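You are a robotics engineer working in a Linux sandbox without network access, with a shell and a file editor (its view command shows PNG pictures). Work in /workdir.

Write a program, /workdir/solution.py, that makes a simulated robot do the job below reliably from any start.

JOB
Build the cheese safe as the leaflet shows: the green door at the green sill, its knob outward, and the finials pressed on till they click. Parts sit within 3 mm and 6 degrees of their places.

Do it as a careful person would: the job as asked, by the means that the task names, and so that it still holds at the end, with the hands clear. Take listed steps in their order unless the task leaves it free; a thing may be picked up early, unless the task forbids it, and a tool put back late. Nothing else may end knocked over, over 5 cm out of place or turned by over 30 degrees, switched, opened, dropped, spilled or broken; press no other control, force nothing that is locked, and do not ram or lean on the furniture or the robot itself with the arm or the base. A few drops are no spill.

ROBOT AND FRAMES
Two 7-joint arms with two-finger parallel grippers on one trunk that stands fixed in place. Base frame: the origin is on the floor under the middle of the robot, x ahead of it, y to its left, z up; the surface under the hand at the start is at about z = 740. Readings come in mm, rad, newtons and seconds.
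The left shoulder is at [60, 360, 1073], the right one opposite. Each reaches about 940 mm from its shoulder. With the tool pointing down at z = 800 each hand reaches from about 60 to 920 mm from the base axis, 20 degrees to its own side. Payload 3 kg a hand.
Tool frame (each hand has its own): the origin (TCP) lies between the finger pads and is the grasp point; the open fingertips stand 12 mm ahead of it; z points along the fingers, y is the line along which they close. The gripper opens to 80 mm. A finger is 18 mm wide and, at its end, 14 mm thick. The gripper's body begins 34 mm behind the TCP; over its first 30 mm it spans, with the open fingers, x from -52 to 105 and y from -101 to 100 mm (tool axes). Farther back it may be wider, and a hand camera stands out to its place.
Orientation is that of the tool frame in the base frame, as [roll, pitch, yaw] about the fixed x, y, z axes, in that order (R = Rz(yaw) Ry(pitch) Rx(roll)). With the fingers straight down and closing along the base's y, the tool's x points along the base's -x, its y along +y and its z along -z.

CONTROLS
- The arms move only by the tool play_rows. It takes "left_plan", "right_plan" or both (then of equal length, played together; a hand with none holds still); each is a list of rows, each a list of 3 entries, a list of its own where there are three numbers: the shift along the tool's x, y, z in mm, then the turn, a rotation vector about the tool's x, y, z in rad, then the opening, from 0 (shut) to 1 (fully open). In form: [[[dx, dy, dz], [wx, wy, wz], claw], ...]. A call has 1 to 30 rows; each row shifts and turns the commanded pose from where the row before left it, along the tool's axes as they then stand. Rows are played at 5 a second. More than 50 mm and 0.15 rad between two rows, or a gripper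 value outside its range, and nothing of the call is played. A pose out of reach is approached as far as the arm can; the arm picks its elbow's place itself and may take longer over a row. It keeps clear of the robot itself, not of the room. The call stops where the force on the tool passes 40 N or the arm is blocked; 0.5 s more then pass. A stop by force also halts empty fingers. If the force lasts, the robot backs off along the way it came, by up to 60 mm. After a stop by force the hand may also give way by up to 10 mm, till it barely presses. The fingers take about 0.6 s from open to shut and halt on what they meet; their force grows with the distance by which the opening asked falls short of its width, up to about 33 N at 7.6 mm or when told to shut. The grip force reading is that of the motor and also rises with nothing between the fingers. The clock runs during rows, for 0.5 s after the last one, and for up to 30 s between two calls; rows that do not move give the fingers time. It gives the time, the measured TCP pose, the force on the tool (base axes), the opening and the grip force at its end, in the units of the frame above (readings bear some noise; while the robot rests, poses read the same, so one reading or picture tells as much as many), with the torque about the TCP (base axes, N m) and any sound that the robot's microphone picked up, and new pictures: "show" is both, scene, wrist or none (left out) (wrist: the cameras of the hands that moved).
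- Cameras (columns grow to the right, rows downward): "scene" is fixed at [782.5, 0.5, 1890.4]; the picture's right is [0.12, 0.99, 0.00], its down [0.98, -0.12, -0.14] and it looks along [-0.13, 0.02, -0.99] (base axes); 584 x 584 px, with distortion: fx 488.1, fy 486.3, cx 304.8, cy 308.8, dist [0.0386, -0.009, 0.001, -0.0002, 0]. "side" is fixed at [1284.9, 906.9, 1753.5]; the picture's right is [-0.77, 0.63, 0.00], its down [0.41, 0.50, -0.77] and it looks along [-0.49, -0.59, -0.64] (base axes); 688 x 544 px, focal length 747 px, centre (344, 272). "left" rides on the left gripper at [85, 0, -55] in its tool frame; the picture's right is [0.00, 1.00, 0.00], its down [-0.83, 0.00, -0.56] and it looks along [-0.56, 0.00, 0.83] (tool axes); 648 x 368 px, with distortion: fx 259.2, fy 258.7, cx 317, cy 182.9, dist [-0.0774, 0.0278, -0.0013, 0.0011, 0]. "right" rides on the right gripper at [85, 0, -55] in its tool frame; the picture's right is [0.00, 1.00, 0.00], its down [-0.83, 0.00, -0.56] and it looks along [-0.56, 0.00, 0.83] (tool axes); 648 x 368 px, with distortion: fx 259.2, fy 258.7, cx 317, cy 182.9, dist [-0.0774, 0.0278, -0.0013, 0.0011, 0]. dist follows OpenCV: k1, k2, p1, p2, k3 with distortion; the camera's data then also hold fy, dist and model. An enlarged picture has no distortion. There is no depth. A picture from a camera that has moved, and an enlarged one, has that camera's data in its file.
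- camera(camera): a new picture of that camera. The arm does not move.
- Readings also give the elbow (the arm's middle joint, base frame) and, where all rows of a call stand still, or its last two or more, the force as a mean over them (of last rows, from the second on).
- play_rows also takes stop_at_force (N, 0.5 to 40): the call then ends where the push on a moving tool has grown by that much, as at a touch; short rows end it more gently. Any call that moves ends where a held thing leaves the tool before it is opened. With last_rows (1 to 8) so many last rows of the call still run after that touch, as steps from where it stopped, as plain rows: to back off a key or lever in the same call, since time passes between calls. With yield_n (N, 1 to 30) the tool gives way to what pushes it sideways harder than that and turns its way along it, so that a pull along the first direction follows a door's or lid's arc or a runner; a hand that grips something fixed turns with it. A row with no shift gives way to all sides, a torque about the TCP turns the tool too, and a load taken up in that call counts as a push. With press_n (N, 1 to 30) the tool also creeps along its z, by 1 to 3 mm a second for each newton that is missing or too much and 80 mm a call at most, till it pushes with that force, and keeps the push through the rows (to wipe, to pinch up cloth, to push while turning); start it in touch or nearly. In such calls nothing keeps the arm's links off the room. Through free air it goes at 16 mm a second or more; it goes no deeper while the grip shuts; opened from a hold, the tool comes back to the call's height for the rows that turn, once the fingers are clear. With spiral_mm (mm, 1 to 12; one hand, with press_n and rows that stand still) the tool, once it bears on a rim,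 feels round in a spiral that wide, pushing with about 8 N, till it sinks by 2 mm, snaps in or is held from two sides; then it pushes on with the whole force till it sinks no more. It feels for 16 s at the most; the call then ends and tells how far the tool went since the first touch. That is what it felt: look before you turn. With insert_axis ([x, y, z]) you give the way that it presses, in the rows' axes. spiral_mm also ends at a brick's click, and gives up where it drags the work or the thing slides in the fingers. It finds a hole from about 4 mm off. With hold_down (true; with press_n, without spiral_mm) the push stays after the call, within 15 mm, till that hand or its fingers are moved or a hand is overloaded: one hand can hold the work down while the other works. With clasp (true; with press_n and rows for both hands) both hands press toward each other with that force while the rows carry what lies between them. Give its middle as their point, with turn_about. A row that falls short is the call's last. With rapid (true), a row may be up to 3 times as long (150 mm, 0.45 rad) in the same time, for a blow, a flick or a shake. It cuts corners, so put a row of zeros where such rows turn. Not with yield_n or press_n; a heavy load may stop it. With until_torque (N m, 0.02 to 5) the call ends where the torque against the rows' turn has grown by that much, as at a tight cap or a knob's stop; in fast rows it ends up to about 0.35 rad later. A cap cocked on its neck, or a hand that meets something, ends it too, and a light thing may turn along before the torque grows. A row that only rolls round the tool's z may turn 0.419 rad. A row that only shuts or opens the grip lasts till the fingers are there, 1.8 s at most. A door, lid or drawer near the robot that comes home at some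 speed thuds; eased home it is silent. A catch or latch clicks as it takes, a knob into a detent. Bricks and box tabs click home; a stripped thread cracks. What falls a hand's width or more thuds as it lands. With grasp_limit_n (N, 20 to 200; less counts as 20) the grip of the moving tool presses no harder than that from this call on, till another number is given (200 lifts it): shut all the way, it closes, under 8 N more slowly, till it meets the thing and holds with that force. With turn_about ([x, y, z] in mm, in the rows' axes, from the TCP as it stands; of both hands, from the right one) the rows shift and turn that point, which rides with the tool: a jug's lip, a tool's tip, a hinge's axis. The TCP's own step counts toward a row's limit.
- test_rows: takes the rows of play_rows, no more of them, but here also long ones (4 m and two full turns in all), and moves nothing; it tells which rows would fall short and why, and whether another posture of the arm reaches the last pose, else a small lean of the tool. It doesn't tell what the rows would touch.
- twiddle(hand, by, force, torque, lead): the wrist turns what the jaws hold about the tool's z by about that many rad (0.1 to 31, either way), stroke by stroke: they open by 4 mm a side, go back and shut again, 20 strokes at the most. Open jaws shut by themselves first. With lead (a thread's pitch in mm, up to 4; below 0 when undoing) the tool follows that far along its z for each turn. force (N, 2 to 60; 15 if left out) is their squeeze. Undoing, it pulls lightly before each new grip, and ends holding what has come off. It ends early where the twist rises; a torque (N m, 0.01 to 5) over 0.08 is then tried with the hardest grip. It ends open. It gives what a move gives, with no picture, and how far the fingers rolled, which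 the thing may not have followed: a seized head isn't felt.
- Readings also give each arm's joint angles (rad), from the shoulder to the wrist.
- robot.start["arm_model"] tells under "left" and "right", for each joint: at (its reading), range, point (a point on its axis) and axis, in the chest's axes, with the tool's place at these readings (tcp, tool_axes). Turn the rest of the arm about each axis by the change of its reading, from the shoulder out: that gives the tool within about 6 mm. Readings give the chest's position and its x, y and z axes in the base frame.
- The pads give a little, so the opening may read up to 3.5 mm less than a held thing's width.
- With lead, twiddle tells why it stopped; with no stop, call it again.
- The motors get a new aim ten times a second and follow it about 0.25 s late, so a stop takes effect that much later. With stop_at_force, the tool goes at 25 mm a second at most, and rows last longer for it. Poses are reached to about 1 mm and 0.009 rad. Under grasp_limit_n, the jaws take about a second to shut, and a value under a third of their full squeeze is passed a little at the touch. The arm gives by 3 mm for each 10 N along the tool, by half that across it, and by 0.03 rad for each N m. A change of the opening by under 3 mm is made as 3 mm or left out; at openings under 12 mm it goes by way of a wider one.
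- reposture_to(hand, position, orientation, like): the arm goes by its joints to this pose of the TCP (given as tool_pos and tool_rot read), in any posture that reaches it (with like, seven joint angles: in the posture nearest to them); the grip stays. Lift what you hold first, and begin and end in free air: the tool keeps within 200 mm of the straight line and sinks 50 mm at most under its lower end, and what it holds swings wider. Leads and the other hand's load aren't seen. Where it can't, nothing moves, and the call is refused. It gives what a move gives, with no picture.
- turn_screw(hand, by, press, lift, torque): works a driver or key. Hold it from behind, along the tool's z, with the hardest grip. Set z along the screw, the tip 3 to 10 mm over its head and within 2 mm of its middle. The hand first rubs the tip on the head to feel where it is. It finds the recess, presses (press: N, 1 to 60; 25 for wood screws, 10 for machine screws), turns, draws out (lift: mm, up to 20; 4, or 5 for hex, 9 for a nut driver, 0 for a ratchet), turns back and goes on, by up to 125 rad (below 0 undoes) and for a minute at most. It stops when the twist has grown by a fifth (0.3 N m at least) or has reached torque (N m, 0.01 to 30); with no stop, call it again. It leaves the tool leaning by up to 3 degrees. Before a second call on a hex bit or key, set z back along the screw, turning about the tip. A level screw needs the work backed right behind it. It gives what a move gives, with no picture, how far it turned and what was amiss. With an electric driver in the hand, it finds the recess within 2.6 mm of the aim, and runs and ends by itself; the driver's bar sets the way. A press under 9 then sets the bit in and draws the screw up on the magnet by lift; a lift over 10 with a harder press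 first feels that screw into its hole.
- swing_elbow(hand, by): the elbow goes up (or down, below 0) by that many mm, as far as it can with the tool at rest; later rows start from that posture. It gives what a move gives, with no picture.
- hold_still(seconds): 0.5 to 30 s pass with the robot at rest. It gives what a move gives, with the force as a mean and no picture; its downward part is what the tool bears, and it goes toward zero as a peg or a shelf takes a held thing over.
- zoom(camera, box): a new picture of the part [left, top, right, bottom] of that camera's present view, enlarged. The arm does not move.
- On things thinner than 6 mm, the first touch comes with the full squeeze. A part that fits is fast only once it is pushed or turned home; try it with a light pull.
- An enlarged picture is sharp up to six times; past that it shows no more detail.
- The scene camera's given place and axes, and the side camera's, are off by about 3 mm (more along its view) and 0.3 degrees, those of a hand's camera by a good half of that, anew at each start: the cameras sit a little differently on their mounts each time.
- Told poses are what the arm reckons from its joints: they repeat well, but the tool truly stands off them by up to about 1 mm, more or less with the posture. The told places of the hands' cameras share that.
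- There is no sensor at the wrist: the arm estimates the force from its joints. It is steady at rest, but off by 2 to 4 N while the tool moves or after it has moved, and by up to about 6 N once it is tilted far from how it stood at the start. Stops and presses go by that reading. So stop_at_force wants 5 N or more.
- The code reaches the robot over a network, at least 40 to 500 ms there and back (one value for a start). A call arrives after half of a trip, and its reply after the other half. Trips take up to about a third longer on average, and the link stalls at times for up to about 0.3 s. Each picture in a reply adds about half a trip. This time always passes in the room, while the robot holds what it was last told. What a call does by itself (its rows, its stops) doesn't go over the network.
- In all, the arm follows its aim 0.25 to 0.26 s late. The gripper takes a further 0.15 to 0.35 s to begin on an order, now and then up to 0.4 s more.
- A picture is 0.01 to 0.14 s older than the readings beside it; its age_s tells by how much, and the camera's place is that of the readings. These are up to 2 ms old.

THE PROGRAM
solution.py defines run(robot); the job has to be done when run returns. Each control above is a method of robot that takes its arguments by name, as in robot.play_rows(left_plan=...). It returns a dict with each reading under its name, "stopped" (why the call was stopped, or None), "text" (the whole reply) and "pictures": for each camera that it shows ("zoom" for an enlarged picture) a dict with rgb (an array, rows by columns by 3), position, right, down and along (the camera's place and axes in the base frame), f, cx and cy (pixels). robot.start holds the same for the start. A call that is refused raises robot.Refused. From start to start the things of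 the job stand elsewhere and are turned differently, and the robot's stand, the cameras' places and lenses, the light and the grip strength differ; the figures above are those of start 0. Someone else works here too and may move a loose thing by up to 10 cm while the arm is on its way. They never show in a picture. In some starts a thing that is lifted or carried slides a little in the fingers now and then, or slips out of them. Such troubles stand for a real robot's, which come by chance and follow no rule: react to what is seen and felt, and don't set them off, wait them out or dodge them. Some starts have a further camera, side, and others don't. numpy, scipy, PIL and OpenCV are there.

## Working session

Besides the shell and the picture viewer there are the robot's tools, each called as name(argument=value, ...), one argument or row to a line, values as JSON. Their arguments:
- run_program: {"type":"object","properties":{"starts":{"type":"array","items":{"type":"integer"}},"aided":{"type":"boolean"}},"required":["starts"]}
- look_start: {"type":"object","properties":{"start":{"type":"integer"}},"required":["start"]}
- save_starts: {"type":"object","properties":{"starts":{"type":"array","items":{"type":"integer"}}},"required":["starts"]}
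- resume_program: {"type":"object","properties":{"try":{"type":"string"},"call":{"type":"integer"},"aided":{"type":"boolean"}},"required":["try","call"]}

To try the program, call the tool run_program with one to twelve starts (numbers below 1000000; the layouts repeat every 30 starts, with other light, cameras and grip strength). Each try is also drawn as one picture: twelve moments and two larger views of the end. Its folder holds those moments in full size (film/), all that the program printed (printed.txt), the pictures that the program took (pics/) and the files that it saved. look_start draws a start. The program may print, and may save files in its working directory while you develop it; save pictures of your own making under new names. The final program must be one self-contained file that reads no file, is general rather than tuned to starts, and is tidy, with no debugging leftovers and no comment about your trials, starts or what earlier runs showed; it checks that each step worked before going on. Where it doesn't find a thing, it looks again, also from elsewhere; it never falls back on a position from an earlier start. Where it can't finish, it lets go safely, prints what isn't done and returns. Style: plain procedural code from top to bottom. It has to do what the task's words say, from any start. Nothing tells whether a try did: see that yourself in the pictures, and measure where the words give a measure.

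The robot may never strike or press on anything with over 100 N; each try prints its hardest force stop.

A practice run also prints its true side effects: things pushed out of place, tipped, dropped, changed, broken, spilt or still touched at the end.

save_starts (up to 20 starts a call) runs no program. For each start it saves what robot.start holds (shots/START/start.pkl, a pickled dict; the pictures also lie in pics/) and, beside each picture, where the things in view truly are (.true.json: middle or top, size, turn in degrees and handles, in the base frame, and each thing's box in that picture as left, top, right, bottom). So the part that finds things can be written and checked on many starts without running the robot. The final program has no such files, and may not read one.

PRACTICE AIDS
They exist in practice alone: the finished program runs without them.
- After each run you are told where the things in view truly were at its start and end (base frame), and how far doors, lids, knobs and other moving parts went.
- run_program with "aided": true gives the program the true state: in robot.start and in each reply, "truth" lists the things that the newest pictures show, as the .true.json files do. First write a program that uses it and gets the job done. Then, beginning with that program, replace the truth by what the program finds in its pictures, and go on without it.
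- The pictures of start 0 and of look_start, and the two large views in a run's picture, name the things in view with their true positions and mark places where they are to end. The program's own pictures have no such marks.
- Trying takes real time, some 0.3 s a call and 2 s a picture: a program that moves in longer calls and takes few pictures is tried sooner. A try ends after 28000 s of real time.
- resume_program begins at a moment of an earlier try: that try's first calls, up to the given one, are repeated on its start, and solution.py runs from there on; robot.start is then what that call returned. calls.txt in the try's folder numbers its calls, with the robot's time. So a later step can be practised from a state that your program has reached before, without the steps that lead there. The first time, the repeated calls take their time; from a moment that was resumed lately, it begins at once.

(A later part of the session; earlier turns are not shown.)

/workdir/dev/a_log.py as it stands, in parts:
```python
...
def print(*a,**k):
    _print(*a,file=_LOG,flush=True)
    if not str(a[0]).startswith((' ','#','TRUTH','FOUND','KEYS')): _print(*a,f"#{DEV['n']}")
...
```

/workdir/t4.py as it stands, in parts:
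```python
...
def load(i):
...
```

```bash
cd /workdir && sed -n 120,252p src/a_geometry.py; cat mcf3.py; cat mcf2.py | head -60; cat lib.py
```

```text
def level(corners, z):
    return outline([(x, y, z) for x, y in corners])


def prism(corners, low, high):
    return level(corners, low) + level(corners, high) + [np.array([(x, y, low), (x, y, high)]) for x, y in corners]


def circle(x, y, z, radius):
    return level([(x + radius * np.cos(a), y + radius * np.sin(a)) for a in np.arange(20) * 18 * DEG], z)


def shape(edges=(), boxes=(), turned=(), bulk=()):
    """bulk: further boxes, around the turned solids, that are in the way but hide nothing."""
    return {"edges": np.array(edges, float).reshape(-1, 2, 3), "boxes": list(boxes),
            "turned": [(np.array(at, float), np.array(profile, float)) for at, profile in turned],
            "bulk": list(boxes) + list(bulk)}


def combined(parts):
    """One shape made of several (shape, pose); turned solids must stand upright in it."""
    return {"edges": np.concatenate([carry(pose, model["edges"]) for model, pose in parts]),
            "boxes": [b for model, pose in parts for b in placed(pose, model["boxes"])],
            "turned": [(carry(pose, at), profile) for model, pose in parts for at, profile in model["turned"]],
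            "bulk": [b for model, pose in parts for b in placed(pose, model["bulk"])]}


def corners_of(boxes):
    signs = np.array([(x, y, z) for x in (-1, 1) for y in (-1, 1) for z in (-1, 1)])
    return np.concatenate([carry(pose, signs * half) for pose, half in boxes])


def within(points, boxes, margin=0):
    """Which points lie within one of the boxes or the margin round it."""
    return np.any([(np.abs(carry(inverse(pose), points)) < half + margin).all(-1) for pose, half in boxes], 0)


TABLE = 740.0
PITCH = 80.0          # from the middle of the safe to a post, along each axis
FLOOR_THICK = 24.0
BOARD_THICK = 12.0
TENON = 12.0
POST_HIGH = 140.0     # from shoulder to shoulder
PIN_TOP = 168.0
PANEL_HIGH = 138.0
ROOF_THICK = 12.0
FINIAL_HIGH = 33.0
CORNERS = [(-PITCH, -PITCH), (PITCH, -PITCH), (PITCH, PITCH), (-PITCH, PITCH)]

# Floor: origin in the middle of its top, x toward the sill.
FLOOR = shape(
    prism(rectangle((-105, 105), (-105, 105)), -FLOOR_THICK, 0) + level(rectangle((-58, 58), (-58, 58)), 1.2)
    + level(rectangle((89.5, 105), (-50, 50)), 0.2)
    + [e for x, y in CORNERS for e in level(rectangle((x - 7.1, x + 7.1), (y - 7.1, y + 7.1)), 0)],
    [box((-105, 105), (-105, 105), (-FLOOR_THICK, 0))])

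# Post: origin in the middle of its lower shoulder, grooves toward +x and +y.
POST = shape(
    prism([(-12, -12), (12, -12), (12, -3.6), (6.3, -3.6), (6.3, 3.6), (12, 3.6), (12, 12), (3.6, 12), (3.6, 6.3),
           (-3.6, 6.3), (-3.6, 12), (-12, 12)], 0, POST_HIGH) + prism(rectangle((-7, 7), (-7, 7)), 1 - TENON, 0),
    [box((-12, 6.3), (-12, 6.3), (0, POST_HIGH)), box((-12, 12), (-12, -3.6), (0, POST_HIGH)),
     box((-12, -3.6), (-12, 12), (0, POST_HIGH)), box((3.6, 12), (3.6, 12), (0, POST_HIGH)),
     box((-7, 7), (-7, 7), (-TENON, 0))],
    [((0, 0, 0), [(5, POST_HIGH), (5, PIN_TOP - 2), (3, PIN_TOP)])],
    [box((-5, 5), (-5, 5), (POST_HIGH, PIN_TOP))])
POST_ENDS = shape([e for e in prism(rectangle((-7, 7), (-7, 7)), 1 - TENON, -2) if e[0, 2] < -2], POST["boxes"],
                  [((0, 0, 0), [(5, POST_HIGH + 4), (5, PIN_TOP - 2), (3, PIN_TOP)])])
POST_SHAFT = shape([np.clip(e, (-99, -99, 20), (99, 99, 120)) for e in POST["edges"] if np.ptp(e[:, 2]) == POST_HIGH], POST["boxes"])
POST_TOP = shape([np.maximum(e, (-99, -99, POST_HIGH - 35)) for e in POST["edges"] if e[:, 2].max() == POST_HIGH], POST["boxes"], POST["turned"])
POST_FOOT = shape([np.minimum(e, (99, 99, 30)) for e in POST["edges"] if e[:, 2].min() <= 0], POST["boxes"])
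POST_MIDDLE = shift(0, 0, POST_HIGH / 2)

# Panel and door: origin in the middle of the lower edge, x across it (toward the door's knob).
PANEL_EDGES = (prism(rectangle((-3, 3), (-73, 73)), 4, PANEL_HIGH - 4) + prism(rectangle((-3, 3), (-57, 57)), 16, 122)
               + level(rectangle((-2, 2), (-71, 71)), 0) + level(rectangle((-2, 2), (-71, 71)), PANEL_HIGH))
PANEL_RAILS = [box((-3, 3), (-73, -57), (4, 134)), box((-3, 3), (57, 73), (4, 134)),
               box((-3, 3), (-73, 73), (4, 16)), box((-3, 3), (-73, 73), (122, 134)), box((-0.4, 0.4), (-60, 60), (14, 124))]
PANEL_SLAB = box((-3, 3), (-73, 73), (0, PANEL_HIGH))
PANEL_FEET = np.array([(0.0, -72.0, 0.0), (0.0, 72.0, 0.0)])
PANEL = shape(PANEL_EDGES, PANEL_RAILS, (), [PANEL_SLAB])
KNOB_EDGES = [carry(shift(0, 0, 129) @ turn("y", 90), e) for e in circle(0, 0, 9.3, 5.7) + circle(0, 0, 14, 5.7)]
KNOB_EDGES += [np.array([(x0, side * y, 129), (x1, side * y, 129)]) for side in (-1, 1) for x0, x1, y in ((3, 9, 2.5), (10, 13.5, 6))]
DOOR = shape(PANEL_EDGES + KNOB_EDGES, PANEL_RAILS + [box((10, 13.5), (-4, 4), (125, 133))], (), [PANEL_SLAB, box((3, 15), (-6, 6), (123, 135))])
KNOB = shape(KNOB_EDGES, DOOR["boxes"])

# Roof: origin in the middle of its underside.
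ROOF = shape(
    prism(rectangle((-104.6, 104.6), (-104.6, 104.6)), 0, ROOF_THICK) + [e for x, y in CORNERS for e in circle(x, y, ROOF_THICK, 6)],
    [box((-104.6, 104.6), (-104.6, 104.6), (0, ROOF_THICK))],
    [((0, 0, 0), [(20, 12), (20, 15.5), (12.8, 16), (12.8, 44.5), (17, 47.5), (14, 54.8)])],
    [box((-17, 17), (-17, 17), (12, 55))])

# Finial: origin in the middle of its foot, z toward its head.
FINIAL_PROFILE = [(11, 0), (12, 1.5), (12, 18), (9.1, 21), (11, 26), (8.1, 31.2)]
FINIAL = shape(circle(0, 0, 0, 5.4), (), [((0, 0, 0), FINIAL_PROFILE)], [box((-11, 11), (-11, 11), (0, FINIAL_HIGH))])
FINIAL_RIMS = np.array([circle(0, 0, z, radius) for radius, z in FINIAL_PROFILE])[:, :, 0]
FINIAL_MIDDLE = np.array([0.0, 0.0, 15.0])

# Rack: origin on the table under its middle, x along the rows of slots, y toward the posts' row.
RACK_SLOTS = (-105, -35, 35, 105)
SLOT_DEEP = 16.0
RACK = shape(
    prism(rectangle((-140, 140), (-135, 135)), 0, BOARD_THICK) + prism(rectangle((-125, 125), (80, 120)), BOARD_THICK, 26)
    + prism(rectangle((-125, 125), (-125, 45)), BOARD_THICK, 28),
    [box((-140, 140), (-135, 135), (0, BOARD_THICK)), box((-125, 125), (80, 120), (0, 26)),
     box((-125, 125), (-125, 45), (0, 28))])

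# Roof board: origin on the table under its middle, x toward the finials' end.
BOARD = shape(prism(rectangle((-150, 150), (-125, 125)), 0, BOARD_THICK), [box((-150, 150), (-125, 125), (0, BOARD_THICK))],
              (), [box((-120, 60), (-90, 90), (0, BOARD_THICK + 10))])

# Leaflet: origin on the table under its middle, x toward its printed side; it leans back.
LEAFLET = shape(outline([(96.5, -211, 3), (96.5, 211, 3), (-56, 211, 265), (-56, -211, 265)]), (), (),
                placed(shift(96.5, 0, 3) @ turn("y", -30.2), [box((-40, 4), (-220, 220), (-6, 318))])
                + [box((-110, 60 - 41 * k), (-220, 220), (0, 70 * (k + 1))) for k in range(4)])

SHAPES = {"floor": FLOOR, "post": POST, "panel": PANEL, "door": DOOR, "roof": ROOF, "finial": FINIAL,
          "rack": RACK, "board": BOARD, "leaflet": LEAFLET}

# The hand, in the tool's frame.
OPEN = 80.0
FINGER_EDGES = np.array([
    [(8.6, 9.35, 9.8), (8.6, 9.35, -4.6)], [(9.0, 14.2, 8.3), (8.8, 14.3, -4.6)], [(8.5, 9.0, 10.35), (8.5, 2.0, 10.35)],
    [(8.8, 14.3, -5.2), (8.8, 9.6, -5.2)], [(8.3, 8.0, -5.35), (-7.7, 8.0, -5.35)], [(-8.1, 7.6, -5.35), (-8.1, 1.0, -5.35)]])
PALM = [box((-20, 20), (-102, 102), (-60, -34)), box((-28, 28), (-104, 104), (-110, -60)),
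        box((-53, -28), (-19, 19), (-84, -42)), (shift(93, 0, -64) @ turn("y", -34), np.array([14.0, 15.0, 16.0])),
        box((28, 90), (-15, 15), (-100, -66)), box((-70, 70), (-70, 70), (-160, -108))]


def finger_boxes(width):
    return [box((-x, x), side * (width / 2 + np.array(ys)), zs) for side in (-1, 1)
            for x, ys, zs in ((9, (0, 14), (-6, 12)), (11, (8, 27), (-34, -5)))]
from mcf import *
for i in map(int,sys.argv[1:]):
    name=sample_finial(i); STATE['setbacks']=3; t=time.time()
    p=next(plans_to_ledge(name),None) or next(plans_aside(name),None)
    if p is None:
        F=THINGS['floor']['pose']; c=carry(THINGS[name]['pose'],FINIAL_MIDDLE); F=F@turn('z',-np.round(heading(F)/90)*90)
        print(i,'NONE rel',carry(inverse(F),c).round().tolist(),'at',c.round().tolist(),'axis',round(heading(THINGS[name]['pose']@turn('y',-90))-heading(F))%180,'board side',int(np.sign(THINGS['board']['pose'][1,3]-F[1,3])),f'{time.time()-t:.0f}s',flush=True)
print('done',i)
from mcf import *
for i in map(int,sys.argv[1:]):
    name=sample_finial(i); STATE['setbacks']=3; t=time.time()
    p=next(plans_to_ledge(name),None) or next(plans_aside(name),None)
    print(i,'NONE' if p is None else sp(p)+f" slant {p['slant']}",f'{time.time()-t:.0f}s',flush=True)
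import glob,pickle,json,time
for _f in sorted(glob.glob('/workdir/src/*.py')): exec(compile(open(_f).read(),_f,'exec'))
from PIL import Image
def L(f): return pickle.load(open(f,'rb'))
def draw(view,items,scale=1,others=()):
    im=cv2.resize(np.clip(view['rgb'],0,255).astype(np.uint8),None,fx=scale,fy=scale,interpolation=cv2.INTER_CUBIC)
    for (m,T),col in zip(items,[(0,255,255),(255,0,255),(255,255,255),(0,0,255)]*9):
        P,_=edge_points(view,m,T,others,1500)
        for u in project(view,P): cv2.circle(im,tuple(np.rint((u*scale-.5)*8).astype(int)),6,col,-1,cv2.LINE_AA,3)
    return im
def tile(ims,out,cols):
    w=max(i.shape[1] for i in ims);h=max(i.shape[0] for i in ims)
    W=Image.new('RGB',(cols*w,(len(ims)+cols-1)//cols*h))
    for k,i in enumerate(ims): W.paste(Image.fromarray(i),(k%cols*w,k//cols*h))
    W.save(out)
def show(T): return f"{np.round(T[:3,3],2).tolist()} yaw {heading(T):.2f} lean {lean(T):.2f}"
def runs(n): return sorted(glob.glob(f"/workdir/runs/{n}" if "_" in str(n) else f"/workdir/runs/{int(n):03d}_*"))[0]+"/"
def picture(d,tag):
    if isinstance(tag,int): tag=[f.split('/')[-1][:-5] for f in sorted(glob.glob(d+'pics/*.json'),key=lambda f:int(f.split('/')[-1].split('_')[0])) if '/000_' not in f and 'true' not in f][tag]
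    p=json.load(open(d+'pics/'+tag+'.json')); p['rgb']=np.array(Image.open(d+'pics/'+tag+'.png').convert('RGB')); return p
def loadfit(n,k):
    d=runs(n); f=dict(L(d+'fits.pkl')[k])
    f['views']=[dict(v,rgb=as_view(picture(d,v['tag']))['rgb']) for v in f['views']]
    if isinstance(f['model'],str): f['model']=SHAPES[f['model']]
    return f
def load_things(run,n):
    T,arm=L(runs(run)+f'things{n}.pkl'); THINGS.clear(); THINGS.update(T)
    STATE.update(arm=arm,dice=np.random.default_rng(0),setbacks=0)
def why(name,grips,spare):
    ob=obstacles_but(name); out=[]
    for c,g,turns,thick in grips:
        for P in THINGS[name]['pose']@turns@g:
            if abs(P[2,1])>.72 or P[2,2]>0.2: continue
            P=P[None]; out.append((round(lean(P[0]@DOWN)),round(heading(P[0]@DOWN)),g[:3,3].round().tolist(),round(way_gaps(P,PALM,ob)[0]),round(way_gaps(P,finger_boxes(thick+spare),ob)[0]),round(way_gaps(P,PALM,boxes_of(name))[0]),[round(float(pose_costs(h,P,thick+spare,ob)[0]),1) for h in HANDS]))
    return out
def sp(p): return f"{p['hand']} c{p['cost']:.1f} to {p['finish'].__name__} grip {p['grip'][:3,3].round().tolist()} tilt {lean(p['pick']@DOWN):.0f}/{lean(p['place']@DOWN):.0f} yaw {heading(p['pick']@DOWN):.0f}/{heading(p['place']@DOWN):.0f} at {p['place'][:3,3].round().tolist()}"
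def unbuild():
    for k,x in enumerate(RACK_SLOTS,1):
        add_thing(f"post {k}",THINGS['rack']['pose']@shift(x,100,26),'rack'); add_thing(f"panel {k}" if k<4 else 'door',THINGS['rack']['pose']@shift(x,-40,12),'rack')
    add_thing('roof',THINGS['board']['pose']@shift(-30,0,22),'board')
    for n in named('finial'):
        if n in built(): del THINGS[n]
def plan_view(extra=(),scale=0.6):
    im=np.full((int(700*scale),int(1100*scale),3),235,np.uint8)
    px=lambda P: np.rint(np.stack([550-P[:,1],950-P[:,0]],1)*scale).astype(np.int32)
    bs=[(b,n) for n in THINGS for b in boxes_of(n)]+[(b,'hand') for b in extra]
    for b,n in sorted(bs,key=lambda x:corners_of([x[0]])[:,2].max()):
        C=corners_of([b]); h=int(np.clip(220-(C[:,2].max()-740)*.9,20,255)); hull=cv2.convexHull(px(C))
        if n=='hand': cv2.polylines(im,[hull],True,(0,0,255),1); continue
        col=(255,60,60) if THINGS[n]['on'] is None and n.startswith(('post','finial')) else (h,h,h)
        cv2.fillConvexPoly(im,hull,col); cv2.polylines(im,[hull],True,(0,0,0),1)
    return im
def load_scene(k):
    T,arm=L(f'/workdir/clouds/scene{k}.pkl'); THINGS.clear(); THINGS.update(T); STATE.update(arm=arm,dice=np.random.default_rng(0),setbacks=0)
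```

```bash
cd /workdir && sed -n 95,248p src/d_arm.py; cat mcf.py; cat par.sh; nproc
```

```text
        poses = np.tile(np.eye(4), (len(postures), 1, 1))
        poses[:, :3] = np.stack([np.cross(y, z), y, z, points[:, 5]], -1)
        least = np.minimum(least, gaps(poses, [link], obstacles))
    return least


def boxes_of(name, which="bulk"):
    return placed(THINGS[name]["pose"], SHAPES[THINGS[name]["kind"]][which])


def room_of(name, margin=0):
    """The corners of the room that a thing takes, with a margin round it."""
    return corners_of([(pose, half + margin) for pose, half in boxes_of(name)])


def obstacles_but(*names):
    things = [name for name, thing in THINGS.items() if name not in names and thing["on"] not in HANDS]
    return [box((200, 1400), (-900, 900), (TABLE - 100, TABLE))] + [b for name in things for b in boxes_of(name)]


def sweep(a, b, long_way, count):
    """count poses on the way from a to b, which turns about the upright the short or the long way round."""
    spin = Rotation.from_matrix(b[:3, :3] @ a[:3, :3].T)
    z, w = spin.as_quat()[2:]
    yaw = (2 * np.arctan2(z, w) + np.pi) % (2 * np.pi) - np.pi
    tip = (Rotation.from_rotvec(-yaw * UP) * spin).as_rotvec()
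    yaw -= 2 * np.pi * np.copysign(long_way, yaw)
    parts = np.arange(1, count + 1)[:, None] / count
    poses = np.tile(np.eye(4), (count, 1, 1))
    poses[:, :3, :3] = (Rotation.from_rotvec(parts * yaw * UP) * Rotation.from_rotvec(parts * tip)).as_matrix() @ a[:3, :3]
    poses[:, :3, 3] = a[:3, 3] + parts * (b[:3, 3] - a[:3, 3])
    return poses


def at_height(pose, z):
    return raised(pose, z - pose[2, 3])


def aloft(hand, pose):
    """The pose raised to travelling height and, far out, drawn in toward the shoulder."""
    out = (pose[:3, 3] - STATE["arm"][hand]["points"][1]) * [1, 1, 0]
    return shift(*-unit(out) * np.clip(np.linalg.norm(out) - 660, 0, 90)) @ at_height(pose, HIGH + 80 * (lean(pose @ DOWN) > 45))


def backed(poses, distance, slant=0):
    """The tool's poses drawn back: for the first slant mm along the fingers, then as straight up as what lies between them allows."""
    poses, across = poses @ shift(0, 0, -min(slant, distance)), poses[..., :3, 1]
    poses[..., :3, 3] += unit(UP - across * across[..., 2:]) * max(distance - slant, 0)
    return poses


def way_gaps(poses, boxes, obstacles, slant=0):
    """The least gap round the boxes as the tool comes down on each pose."""
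    way = [backed(poses, distance, slant) for distance in (0, 15, 35, 60, 90, 130, 170) if distance <= 100 + slant]
    return gaps(np.concatenate(way), boxes, obstacles).reshape(len(way), len(poses)).min(0)


def pose_costs(hand, poses, opening, obstacles, slant=0):
    """What it costs this hand to stand at each pose."""
    gap = np.minimum(way_gaps(poses, PALM, obstacles, slant), way_gaps(poses, finger_boxes(opening), obstacles, slant) + 3)
    free = np.flatnonzero((gap > np.clip(5 - STATE["setbacks"], 1, 4)) & (np.abs(poses[:, 2, 1]) < 0.72))
    cost = np.full(len(poses), np.inf)
    if len(free):
        postures, costs = postures_for(STATE["arm"][hand], poses[free])
        found = np.isfinite(costs)
        costs[found] += np.where(link_gaps(STATE["arm"][hand], postures[found], obstacles) > 10, 0, np.inf)
        cost[free] = costs.min(1) + 4 / gap[free]
    return cost


def path_costs(hand, postures, paths, obstacles):
    """What it costs to follow each path of poses from its posture, as the arm would."""
    arm, cost = STATE["arm"][hand], np.zeros(len(paths))
    for k in range(paths.shape[1]):
        live = np.flatnonzero(np.isfinite(cost))
        if len(live):
            postures[live], miss = follow(arm, postures[live], paths[live, k], 3)
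            gap = link_gaps(arm, postures[live], obstacles)
            cost[live] = np.where(gap > 10, np.maximum(cost[live], strain(arm, postures[live], miss)), np.inf)
    return cost


def variety(size):
    """Random costs, so that a step that keeps failing is tried in other ways."""
    return STATE["dice"].random(size) * np.clip(STATE["setbacks"] - 1, 0, 3)


def carrying_height(name, option):
    """The tool's height at which the gripped thing passes over all others but the leaflet."""
    corners = carry(inverse(option["grip"]), corners_of(SHAPES[THINGS[name]["kind"]]["bulk"]))
    hangs = -min((corners @ option[end][2, :3]).min() for end in ("pick", "place"))
    return max(corners_of(obstacles_but(name, "leaflet"))[:, 2].max() + 30 + hangs, CLEAR + 10)


def carry_plans(name, grips, goals, spare, slant=0):
    """Yields ways to take a thing to one of the goals, the easiest first. The jaws open by spare more than it is thick.
    grips: (cost, the tool's pose on the thing, its turns that leave it looking the same, thickness); goals: (cost, pose, the step that ends the move)."""
    obstacles, thing, options = obstacles_but(name), THINGS[name], []
    for hand in HANDS if goals else ():
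        for grip_cost, grip, turns, thick in grips:
            picks = thing["pose"] @ turns @ grip
            places = np.concatenate([goal @ turns @ grip for _, goal, _ in goals])
            pick_costs = np.where(way_gaps(picks, PALM, boxes_of(name)) > 0, pose_costs(hand, picks, thick + spare, obstacles, slant), np.inf)
            if not np.isfinite(pick_costs).any():
                continue
            costs = grip_cost + pick_costs[:, None] + pose_costs(hand, places, thick + spare, obstacles)
            costs += np.repeat([cost for cost, _, _ in goals], len(turns)) + variety(costs.shape)
            costs += 0.1 * (3 - np.einsum("aij,bij->ab", picks[:, :3, :3], places[:, :3, :3]))
            for a, b in zip(*np.nonzero(np.isfinite(costs))):
                options.append({"cost": costs[a, b], "hand": hand, "grip": grip, "pick": picks[a], "place": places[b],
                                "finish": goals[b // len(turns)][2], "thick": thick, "opening": thick + spare, "slant": slant})
    options.sort(key=lambda option: option["cost"])
    for first in range(0, min(len(options), 400), 40):
        plans = [plan for hand in HANDS for plan in with_paths(name, [o for o in options[first:first + 40] if o["hand"] == hand])]
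        yield from sorted(plans, key=lambda plan: plan["cost"])[:4]


def hemmed_plans(name, families, goals, slant=0):
    """Like carry_plans, for a thing that leaves the hand little room; only the roomiest of very many grips are gone through.
    families: (cost, the tool's poses on the thing, a twist of the tool that the shutting fingers take out, thickness)."""
    obstacles, pose, grips = obstacles_but(name), THINGS[name]["pose"], []
    for cost, poses, twist, thick in families:
        poses = poses[(pose @ poses @ twist)[:, 2, 2] < 0.1]
        poses = poses[gaps(pose @ poses @ twist, finger_boxes(thick + TIGHT), obstacles) > -2]
        poses = poses[gaps(pose @ poses @ twist, PALM, obstacles + boxes_of(name)) > 0]
        costs = np.min([pose_costs(hand, pose @ poses @ twist, thick + TIGHT, obstacles, slant) for hand in HANDS], 0) + cost
        grips += [(total, (cost, grip, (grip @ twist @ inverse(grip))[None], thick)) for total, grip in zip(costs, poses) if total < np.inf]
    grips = [grip for _, grip in sorted(grips, key=lambda pair: pair[0])[:90]]
    for first in range(0, len(grips), 15):
        yield from carry_plans(name, grips[first:first + 15], goals, TIGHT, slant)


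def with_paths(name, options):
    """Those options (of one hand) that can be carried through, each with its first posture and its way."""
    if not options:
        return []
    hand, obstacles, plans = options[0]["hand"], obstacles_but(name), []
    postures, costs = postures_for(STATE["arm"][hand], np.array([aloft(hand, option["pick"]) for option in options]))
    for number, option in enumerate(options):
        high = carrying_height(name, option)
        lifted, over = at_height(option["pick"] @ shift(0, 0, -option["slant"]), high), at_height(option["place"], high)
        load = placed(inverse(option["grip"]), SHAPES[THINGS[name]["kind"]]["bulk"])
        for long_way in (0, 1):
            across = sweep(lifted, over, long_way, 14)
            if gaps(across, PALM + load, obstacles).min() > 10:
                stops = [aloft(hand, lifted), at_height(lifted, CLEAR), option["pick"], lifted, over, option["place"], at_height(over, CLEAR), aloft(hand, over)]
                path = np.concatenate([across if a is lifted else sweep(a, b, 0, 2) for a, b in zip(stops, stops[1:])])
                plans += [dict(option, number=number, posture=posture, high=high, across=across, path=path, cost=option["cost"] + 0.3 * cost + long_way)
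                          for posture, cost in zip(postures[number], costs[number]) if np.isfinite(cost)]
    if not plans:
        return []
    costs = path_costs(hand, np.array([plan["posture"] for plan in plans]), np.array([plan["path"] for plan in plans]), obstacles)
    plans = [dict(plan, cost=plan["cost"] + cost) for plan, cost in zip(plans, costs) if np.isfinite(cost)]
    return list({plan["number"]: plan for plan in sorted(plans, key=lambda plan: -plan["cost"])}.values())
from mc import *
import mc
def slanted(poses,d,slant):
    return backed(poses@shift(0,0,-min(d,slant)),max(d-slant,0))
def free(poses,opening,ob,slant,own):
    ok=np.arange(len(poses))
    for d in (0,15,35,60,90,130,180):
        if d>90+slant or not len(ok): break
        P=slanted(poses[ok],d,slant)
        ok=ok[gaps(P,PALM,ob)>3]
        if not len(ok): break
        P=slanted(poses[ok],d,slant)
        ok=ok[gaps(P,finger_boxes(opening),ob)>0.5]
    return ok
def sample_finial(i):
    rng=np.random.default_rng(i); load_scene(SC[i%len(SC)]); F=THINGS['floor']['pose']
    for n in named('finial','post'): del THINGS[n]
    for kind in SEATS:
        for k,(n,seat) in enumerate(zip([p for p in PARTS if p.startswith(kind)],SEATS[kind])):
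            if kind!='finial' or k<2: add_thing(n,F@seat,'floor'); THINGS[n]['seat']=k
    ob=obstacles_but(); B=THINGS['board']['pose']
    for _ in range(999):
        a=carry(B,(118,rng.uniform(-90,90),0)); b=carry(F,(*CORNERS[rng.integers(4)],0))
        c=a+(b-a)*np.clip(rng.uniform(-.2,1.4),0,1)+rng.normal(size=3)*70; c[2]=800; th=rng.uniform(0,360)
        c[2]=top_under(c)+12
        P=shift(*c)@turn('z',th)@turn('y',90)@shift(*-FINIAL_MIDDLE)
        if c[2]<790 and gaps(P[None],FINIAL['bulk'],ob)[0]>0.5 and c[0]>430: break
    add_thing('finial 4',P); return 'finial 4'
def test(name):
    rng=np.random.default_rng(0); n=6000; pose=THINGS[name]['pose']; ob=obstacles_but(name); c=carry(pose,FINIAL_MIDDLE)
    P=np.tile(np.eye(4),(n,1,1)); A=np.c_[rng.uniform(0,360,n),rng.uniform(-65,65,n),rng.uniform(-30,30,n)]
    P[:,:3,:3]=Rotation.from_euler('ZYX',A,degrees=True).as_matrix()@DOWN[:3,:3]; P[:,:3,3]=c+UP*rng.uniform(4,10,n)[:,None]; out=[]
    for slant in (0,70):
        good=rng.permutation(free(P,46,ob,slant,None))[:400]; ok=np.zeros(len(good),bool)
        for hand in HANDS if len(good) else ():
            post,cs=postures_for(STATE['arm'][hand],P[good]); f=np.isfinite(cs)
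            if f.any(): cs[f]+=np.where(link_gaps(STATE['arm'][hand],post[f],ob)>10,0,np.inf)
            ok|=np.isfinite(cs).any(1)
        out.append(f"[{len(good)}>{ok.sum()},{(np.abs(A[good[ok],2])<8).sum()}]")
    return ''.join(out)
if __name__=='__main__':
  for i in map(int,sys.argv[1:]):
    name=sample_finial(i); STATE['setbacks']=3
    p=next(plans_to_ledge(name),None) or next(plans_aside(name),None)
    if p is None: print(i,'NONE',carry(inverse(THINGS['floor']['pose'])@THINGS[name]['pose'],FINIAL_MIDDLE).round().tolist(),THINGS[name]['pose'][:2,3].round().tolist(),test(name),flush=True)
#!/bin/bash
# par.sh script first last
export OMP_NUM_THREADS=1 OPENBLAS_NUM_THREADS=1
(python $1 $(seq $2 2 $3) > o1.txt 2>&1 &  python $1 $(seq $(($2+1)) 2 $3) > o2.txt 2>&1; wait); cat o1.txt o2.txt | sort -n
2
```

```bash
cd /workdir && ls runs | tail -14; for d in runs/044_*; do echo "== $d"; cat $d/printed.txt | head -12; tail -1 $d/calls.txt | cut -c1-150; done; ls runs/044_start46 runs/044_start46/film; cat build.sh
```

```text
042_start6
043_start6
044_start42
044_start43
044_start44
044_start45
044_start46
044_start47
044_start48
044_start49
044_start50
044_start51
044_start52
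044_start53
== runs/044_start42
The cheese safe is built.
467 1050.1 s reposture_to
== runs/044_start43
The cheese safe is built.
490 912.4 s reposture_to
== runs/044_start44
Taking stock again: the finial 3 is not where it was
Taking stock again: there is no way to take the next part
Taking stock again: there is no way to take the next part
The cheese safe is built.
516 1127.2 s reposture_to
== runs/044_start45
Taking stock again: the finial 1 is not where it was
Taking stock again: the finial 3 slipped out of the fingers
Taking stock again: there is no way to take the next part
Taking stock again: there is no way to take the next part
Taking stock again: there is no way to take the next part
The cheese safe is built.
651 1334.2 s reposture_to
== runs/044_start46
Taking stock again: the post 1 slipped out of the fingers
Taking stock again: the finial 1 slipped out of the fingers
Taking stock again: there is no way to take the next part
Taking stock again: there is no way to take the next part
Taking stock again: there is no way to take the next part
Taking stock again: there is no way to take the next part
Taking stock again: there is no way to take the next part
Taking stock again: there is no way to take the next part
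Taking stock again: there is no way to take the next part
Taking stock again: there is no way to take the next part
Not done: the finial 1 is not in place; not every finial has clicked
615 1354.9 s reposture_to
== runs/044_start47
Taking stock again: the post 3 would not go in
Taking stock again: the panel 1 does not sit in its place
The cheese safe is built.
902 1788.8 s reposture_to
== runs/044_start48
Taking stock again: the panel 1 has swung in the fingers
Taking stock again: the finial 1 is not where it was
The cheese safe is built.
642 1362.2 s reposture_to
== runs/044_start49
The cheese safe is built.
480 892.5 s reposture_to
== runs/044_start50
Taking stock again: the finial 4 is not where it was
The cheese safe is built.
478 883.7 s reposture_to
== runs/044_start51
The cheese safe is built.
490 1076.8 s reposture_to
== runs/044_start52
Taking stock again: the finial 1 is not where it was
The cheese safe is built.
503 1058.8 s reposture_to
== runs/044_start53
Taking stock again: the finial 1 is not where it was
The cheese safe is built.
524 1174.1 s reposture_to
runs/044_start46:
calls.txt
film
film.png
pics
printed.txt
solution.py

runs/044_start46/film:
00_0s.png
01_56s.png
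02_97s.png
03_153s.png
04_224s.png
05_362s.png
06_510s.png
07_742s.png
08_876s.png
09_1017s.png
10_1166s.png
11_1355s.png
#!/bin/bash
# build.sh [dev files...]
cd /workdir; cat src/*.py > solution.py; for f in "$@"; do cat dev/$f*.py >> solution.py; done; python -m py_compile solution.py && wc -l solution.py
```

View /workdir/runs/044_start46/film/11_1355s.png

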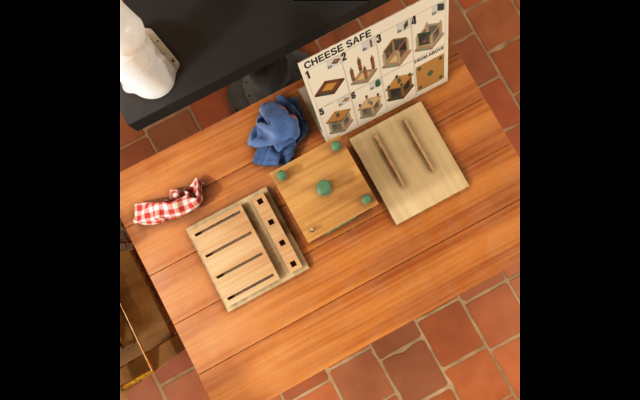

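```bash
cd /workdir && cat mc.py | head -30; cat dev/a_log.py; echo ------; cat dev/q_case.py; echo ------; cat dev/r_resume.py; echo -----; cat dev/x_slip.py; sed -n 1,30p src/d_arm.py
```

```text
from lib import *
import sys
SC=[0,2,6,10,18,23,27,32,33,34,36,38,39,40,45,46,52,53,55,57]
def arrange(order,seats,done):
    """done posts in the safe, the next fallen, the rest in the rack"""
    for j,(s,k) in enumerate(zip(order,seats)):
        n=f'post {j+1}'
        if j<done: add_thing(n,THINGS['floor']['pose']@SEATS['post'][k],'floor'); THINGS[n]['seat']=k
        elif j>done: add_thing(n,THINGS['rack']['pose']@shift(RACK_SLOTS[s],100,26),'rack')
        else: THINGS.pop(n,None)
def sample_post(i):
    rng=np.random.default_rng(i); load_scene(SC[i%len(SC)])
    order,seats,done=rng.permutation(4),rng.permutation(4),rng.integers(4); arrange(order,seats,done)
    a=carry(THINGS['rack']['pose'],(RACK_SLOTS[order[done]],100,26)); b=(THINGS['floor']['pose']@SEATS['post'][seats[done]])[:3,3]
    ob=obstacles_but()
    for _ in range(999):
        u=np.clip(rng.uniform(-.3,1.3),0,1); foot=a+(b-a)*u+rng.normal(size=3)*15; th=rng.uniform(0,360)*DEG; d=np.array([np.cos(th),np.sin(th),0])
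        mid=foot+d*rng.uniform(40,150); th+=rng.normal()*.3; d=np.array([np.cos(th),np.sin(th),0])*rng.choice([1,1,1,-1])
        ss=np.arange(-70,71,7); pts=mid+d*ss[:,None]; pts[:,2]=800; top=np.max([top_under(pts+np.cross(d,UP)*e) for e in (-11,0,11)],0)
        best=min(((np.max(top-m*ss)),m) for m in np.linspace(-.3,.3,61)); 
        P=along(d+UP*best[1],(mid[0],mid[1],best[0]+12),UP)@turn('z',90*rng.integers(4))@inverse(POST_MIDDLE)
        if gaps(raised(P,1.5)[None],POST['bulk'],ob)[0]>0 and mid[0]>430-200*(abs(mid[1]-a[1])<60): break
    name=f'post {done+1}'; add_thing(name,P); return name,seats,done
def solvable(i,way):
    name,seats,done=sample_post(i); rest=[n for n in named('post') if THINGS[n]['on']=='rack']; free=list(seats[done:])
    for step in range(len(rest)+1):
        for sb in (0,4):
            STATE['setbacks']=sb
            if sb and step<len(rest): continue
            p=next(way(name),None)


# ================================================================ DEV
import pickle, time as _time
_print=print
_LOG=open('log.txt','w')
def print(*a,**k):
    _print(*a,file=_LOG,flush=True)
    if not str(a[0]).startswith((' ','#','TRUTH','FOUND','KEYS')): _print(*a,f"#{DEV['n']}")
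DEV={'seen':set(),'n':0,'pic':0,'fits':[],'t0':_time.time()}
def _show(T): return f"{np.round(T[:3,3],1).tolist()} y{heading(T):.1f} l{lean(T):.1f}"
class _Robot:
    def __init__(s,r): s.r=r; s.start=r.start; s.Refused=r.Refused
    def __getattr__(s,n):
        f=getattr(s.r,n)
        def g(**k):
            DEV['n']+=1
            try: r=f(**k)
            except s.r.Refused as e:
                print(f"    #{DEV['n']} {n} REFUSED {str(e)[:200]}"); raise
            if n=='test_rows':
                if 'every row is in reach' not in r['text']: print('    test_rows',r['text'][:400].replace('\n',' / '))
                DEV['tr']=1; return r
            DEV.setdefault('calls',[]).append((n,k,{a:b for a,b in r.items() if a not in('pictures','truth')}))
            for c,p in (r.get('pictures') or {}).items(): p['tag']=DEV['pic']; DEV['pic']+=1
            if 'truth' in r and r['truth']:
                DEV['truth']=r['truth']
                new=[x for x in r['truth'] if 'centre' in x and (x['name'],str(x['centre']),x.get('tilt')) not in DEV['seen']]
                DEV['seen']|={(x['name'],str(x['centre']),x.get('tilt')) for x in new}
                if not r.get('pictures'): new=[x for x in new if min(np.linalg.norm(np.array(x['centre'])-r[h+'_tool_pos']) for h in HANDS)>110]
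                if new: print(f"      true#{DEV['n']}",'; '.join(f"{x['name'].split()[-1]} {[int(v) for v in x['centre']]} {x.get('yaw') or 0:.0f}"+(f" t{x['tilt']:.0f}" if x.get('tilt') else '') for x in new))
            ex=[l for l in r['text'].split('\n') if l and not l.startswith(('left_','right_','chest','time','left joints','right joints','truth','stops so far'))]
            if n in('play_rows','reposture_to','hold_still') and (r['stopped'] or ex):
                h='left' if 'left_plan' in k or k.get('hand')=='left' else 'right'
                print(f"    #{DEV['n']} {h[0]} {r[h+'_tool_pos']} F{r[h+'_force']} w{r[h+'_width']} {({a:b for a,b in k.items() if 'plan' not in a and a!='insert_axis'} if n=='play_rows' else n)} | "+' / '.join(ex).replace('the force on the tool changed by as much as was asked','TOUCH').replace("; the commanded pose now lies on the row's line, as far along as the tool got",'')[:260])
            return r
        return g
_as_view=as_view
def as_view(p,correction=(0,0,0)):
    v=_as_view(p,correction); v['tag']=p.get('tag'); return v
def _kind(model): return next((k for k,m in SHAPES.items() if m['edges'].shape==model['edges'].shape and np.allclose(m['edges'],model['edges'],atol=1e-4)),'comb')
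_fit=fit
def fit(views,model,pose,spread,axes=None,others=()):
    P,s=_fit(views,model,pose,spread,axes,others)
    if not DEV.get('quiet'):
        A=pose if axes is None else axes; D=inverse(A)@P@inverse(pose)@A
        kind=_kind(model)
        print(f"    fit{len(DEV['fits'])} {kind} {[v.get('tag') for v in views]} s{s:.2f} d{np.round(D[:3,3],1).tolist()} r{np.round(rotvec(D[:3,:3])/DEG,1).tolist()} -> {_show(P)}")
        DEV['fits'].append(dict(views=[{k:x for k,x in v.items() if k!='rgb'} for v in views],model=kind if kind!='comb' else model,pose=pose,spread=spread,axes=axes,others=others,result=P))
    return P,s
_approach=approach
def approach(name,plans):
    p=_approach(name,plans)
    print(f"#{DEV['n']} t{STATE['reading']['time']:.0f} plan {name}:", f"{p['hand']} c{p['cost']:.1f} to {p['finish'].__name__} {p['place'][:2,3].round().tolist()} h{p['grip'][2,3]:.0f} tilt {lean(p['pick']@DOWN):.0f}/{lean(p['place']@DOWN):.0f} yaw {heading(p['pick']@DOWN):.0f}/{heading(p['place']@DOWN):.0f} q{p['posture'].round(1).tolist()} w{p['thick']}")
    return p
_run=run
def run(robot):
    for c,p in (robot.start.get('pictures') or {}).items(): p['tag']=f'000_{c}'
    DEV['truth']=robot.start.get('truth'); DEV['seen']={(x['name'],str(x.get('centre')),x.get('tilt')) for x in DEV['truth'] or []}
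    try: _run(_Robot(robot))
    finally:
        pickle.dump(DEV['fits'],open('fits.pkl','wb')); pickle.dump(DEV['calls'],open('calls.pkl','wb')); print('calls',DEV['n'],'sim',STATE['reading']['time'],'real',round(_time.time()-DEV['t0']))
------
RESUME=('041',6,1,"add_thing('post 1',THINGS['floor']['pose']@min(SEATS['post'],key=lambda s:np.linalg.norm((THINGS['floor']['pose']@s)[:2,3]-[535,-6]))); assert note_seat('post 1')")
------
_begin=begin
def begin(robot):
    class R: pass
    r=R(); r.start=pickle.load(open(f'/workdir/shots/{RESUME[1]}/start.pkl','rb'))
    _begin(r); STATE.update(robot=robot,reading=robot.start); STATE['aim']={h:tool(h) for h in HANDS}
    STATE['opening']={h:min(reading(h,'width'),80) for h in HANDS}
    T,_=pickle.load(open(f'/workdir/runs/{RESUME[0]}_start{RESUME[1]}/things{RESUME[2]}.pkl','rb')); THINGS.update(T)
    exec(RESUME[3])
    STATE['setbacks']=1
-----
_take=take
def take(name,plan):
    if name.startswith('post') and name not in DEV.setdefault('dropped',set()):
        DEV['dropped'].add(name)
        rng=np.random.default_rng(int(abs(STATE['robot'].start['left_tool_pos'][0])*10)+len(DEV['dropped'])+SEED)
        k=rng.integers(-2,14); plan=dict(plan,across=plan['across'][:k+1] if k>=0 else [at_height(plan['pick'],plan['high']+1)])
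        _take(name,plan); print('DROP',name,k,tool(plan['hand'])[:3,3].round())
        set_jaws(plan['hand'],30); set_jaws(plan['hand'],0)
    _take(name,plan)
SEED=0


# ---------------------------------------------------------------- the arms' reach and room

HANDS = ("left", "right")
SIDE = {"left": 1, "right": -1}
STATE = {}            # the robot, its last reading, and what is kept for each hand
THINGS = {}           # name -> kind, pose, and the thing or hand that bears it
REST_POSTURE = np.array([0.0, 0.0, 0.0, 1.9, 0.0, 1.2, -0.8])
HIGH = TABLE + 330    # where an empty hand travels
CLEAR = TABLE + 250   # where its fingers are over everything but the leaflet
DOWN = turn("y", 180)  # fingers down, camera toward the robot
TIGHT = 11.0          # the least by which the jaws open wider than a thing
SLANT = 70.0          # how far they come in along the fingers to get under the roof's edge
NEAR = 30.0           # gaps wider than this are not worked out


def arm_model(start, hand):
    model, chest = start["arm_model"][hand], frame(np.array(start["chest axes"]).T, start["chest position"])
    return {"at": np.array(model["at"]), "range": np.array(model["range"]), "points": carry(chest, model["point"]),
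            "axes": unit(model["axis"]) @ chest[:3, :3].T, "tool": chest @ frame(np.array(model["tool_axes"]).T, model["tcp"])}


def arm_at(arm, postures):
    """For n postures: a point on each joint's axis, the axes, and the tool's pose."""
    angles = (postures - arm["at"])[..., None, None]
    cross = np.cross(np.eye(3), arm["axes"][:, None])
    joints = np.tile(np.eye(4), (len(postures), 7, 1, 1))
    joints[..., :3, :3] += np.sin(angles) * cross + (1 - np.cos(angles)) * (cross @ cross)
    joints[..., :3, 3] = arm["points"] - (joints[..., :3, :3] @ arm["points"][..., None])[..., 0]
```

```bash
cd /workdir && grep -l "finial . slipped" runs/*/printed.txt runs/*/log.txt 2>/dev/null | cut -d/ -f2 | sort -u | tr '\n' ' '; echo; echo "full runs: $(grep -l -E 'is built|Not done' runs/*/printed.txt | wc -l)"; grep -H "Not done" runs/*/printed.txt | cut -c1-170 | tail -30; ls shots | tr '\n' ' '; python3 - <<'E'
import json,glob
f=sorted(glob.glob('shots/16/pics/*scene*.true.json')+glob.glob('shots/46/pics/*scene*.true.json'))[0]
d=json.load(open(f)); 
for t in (d if isinstance(d,list) else d.get('things',d)): print({k:v for k,v in t.items() if k!='box'} if 'post' not in t['name'] and 'panel' not in t['name'] else '',end=' ')
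E
```

```text
036_start16 037_start18 039_start34 040_start33 044_start45 044_start46 
full runs: 70
runs/039_start30/printed.txt:Not done: the post 3 is not in place; the panel 1 is not in place; the panel 2 is not in place; the panel 3 is not in place; the door is not 
runs/039_start33/printed.txt:Not done: the post 1 is not in place; the post 2 is not in place; the post 3 is not in place; the panel 1 is not in place; the panel 2 is not
runs/039_start34/printed.txt:Not done: the finial 1 is not in place; not every finial has clicked #606
runs/040_start33/printed.txt:Not done: the finial 1 is not in place; the finial 4 is not in place; not every finial has clicked #764
runs/041_start0/printed.txt:Not done: the panel 1 is not in place; the panel 2 is not in place; the panel 3 is not in place; the door is not in place; the roof is not in 
runs/041_start10/printed.txt:Not done: the panel 1 is not in place; the panel 2 is not in place; the panel 3 is not in place; the door is not in place; the roof is not in
runs/041_start2/printed.txt:Not done: the panel 1 is not in place; the panel 2 is not in place; the panel 3 is not in place; the door is not in place; the roof is not in 
runs/041_start6/printed.txt:Not done: the post 4 is not in place; the panel 1 is not in place; the panel 2 is not in place; the panel 3 is not in place; the door is not i
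runs/042_start6/printed.txt:Not done: the post 4 is not in place; the panel 1 is not in place; the panel 2 is not in place; the panel 3 is not in place; the door is not i
runs/044_start46/printed.txt:Not done: the finial 1 is not in place; not every finial has clicked
0 1 10 11 12 13 14 15 16 17 18 19 2 20 21 22 23 24 25 26 27 28 29 3 4 5 6 7 8 9 {'name': 'cheese safe floor', 'centre': [705.0, -62.0, 752.0], 'size': [210.0, 210.0, 24.0], 'yaw': 98.0, 'tilt': 0, 'foot_top_z': [740.0, 764.0]}     {'name': 'gauze door', 'centre': [781.0, -385.0, 821.0], 'size': [146.0, 17.0, 138.0], 'yaw': 90.0, 'tilt': 0, 'foot_top_z': [752.0, 890.0]}    {'name': 'cheese safe roof', 'centre': [640.0, 205.0, 789.0], 'size': [210.0, 210.0, 55.0], 'yaw': 90.0, 'tilt': 0, 'foot_top_z': [762.0, 817.0]} {'name': 'wooden finial', 'centre': [788.0, 115.0, 768.0], 'size': [24.0, 24.0, 33.0], 'yaw': 90.0, 'tilt': 0, 'foot_top_z': [752.0, 785.0]} {'name': 'wooden finial', 'centre': [788.0, 175.0, 768.0], 'size': [24.0, 24.0, 33.0], 'yaw': 90.0, 'tilt': 0, 'foot_top_z': [752.0, 785.0]} {'name': 'wooden finial', 'centre': [788.0, 235.0, 768.0], 'size': [24.0, 24.0, 33.0], 'yaw': 90.0, 'tilt': 0, 'foot_top_z': [752.0, 785.0]} {'name': 'wooden finial', 'centre': [789.0, 311.0, 764.0], 'size': [24.0, 24.0, 33.0], 'yaw': -11.0, 'tilt': 90, 'foot_top_z': [752.0, 776.0]} {'name': 'roof board', 'centre': [670.0, 205.0, 751.0], 'size': [250.0, 300.0, 22.0], 'yaw': 90.0, 'tilt': 0, 'foot_top_z': [740.0, 762.0]} {'name': 'leaflet', 'centre': [405.0, 226.0, 873.0], 'size': [420.0, 193.0, 265.0], 'yaw': 89.0, 'tilt': 0, 'foot_top_z': [740.0, 1005.0]} 
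```

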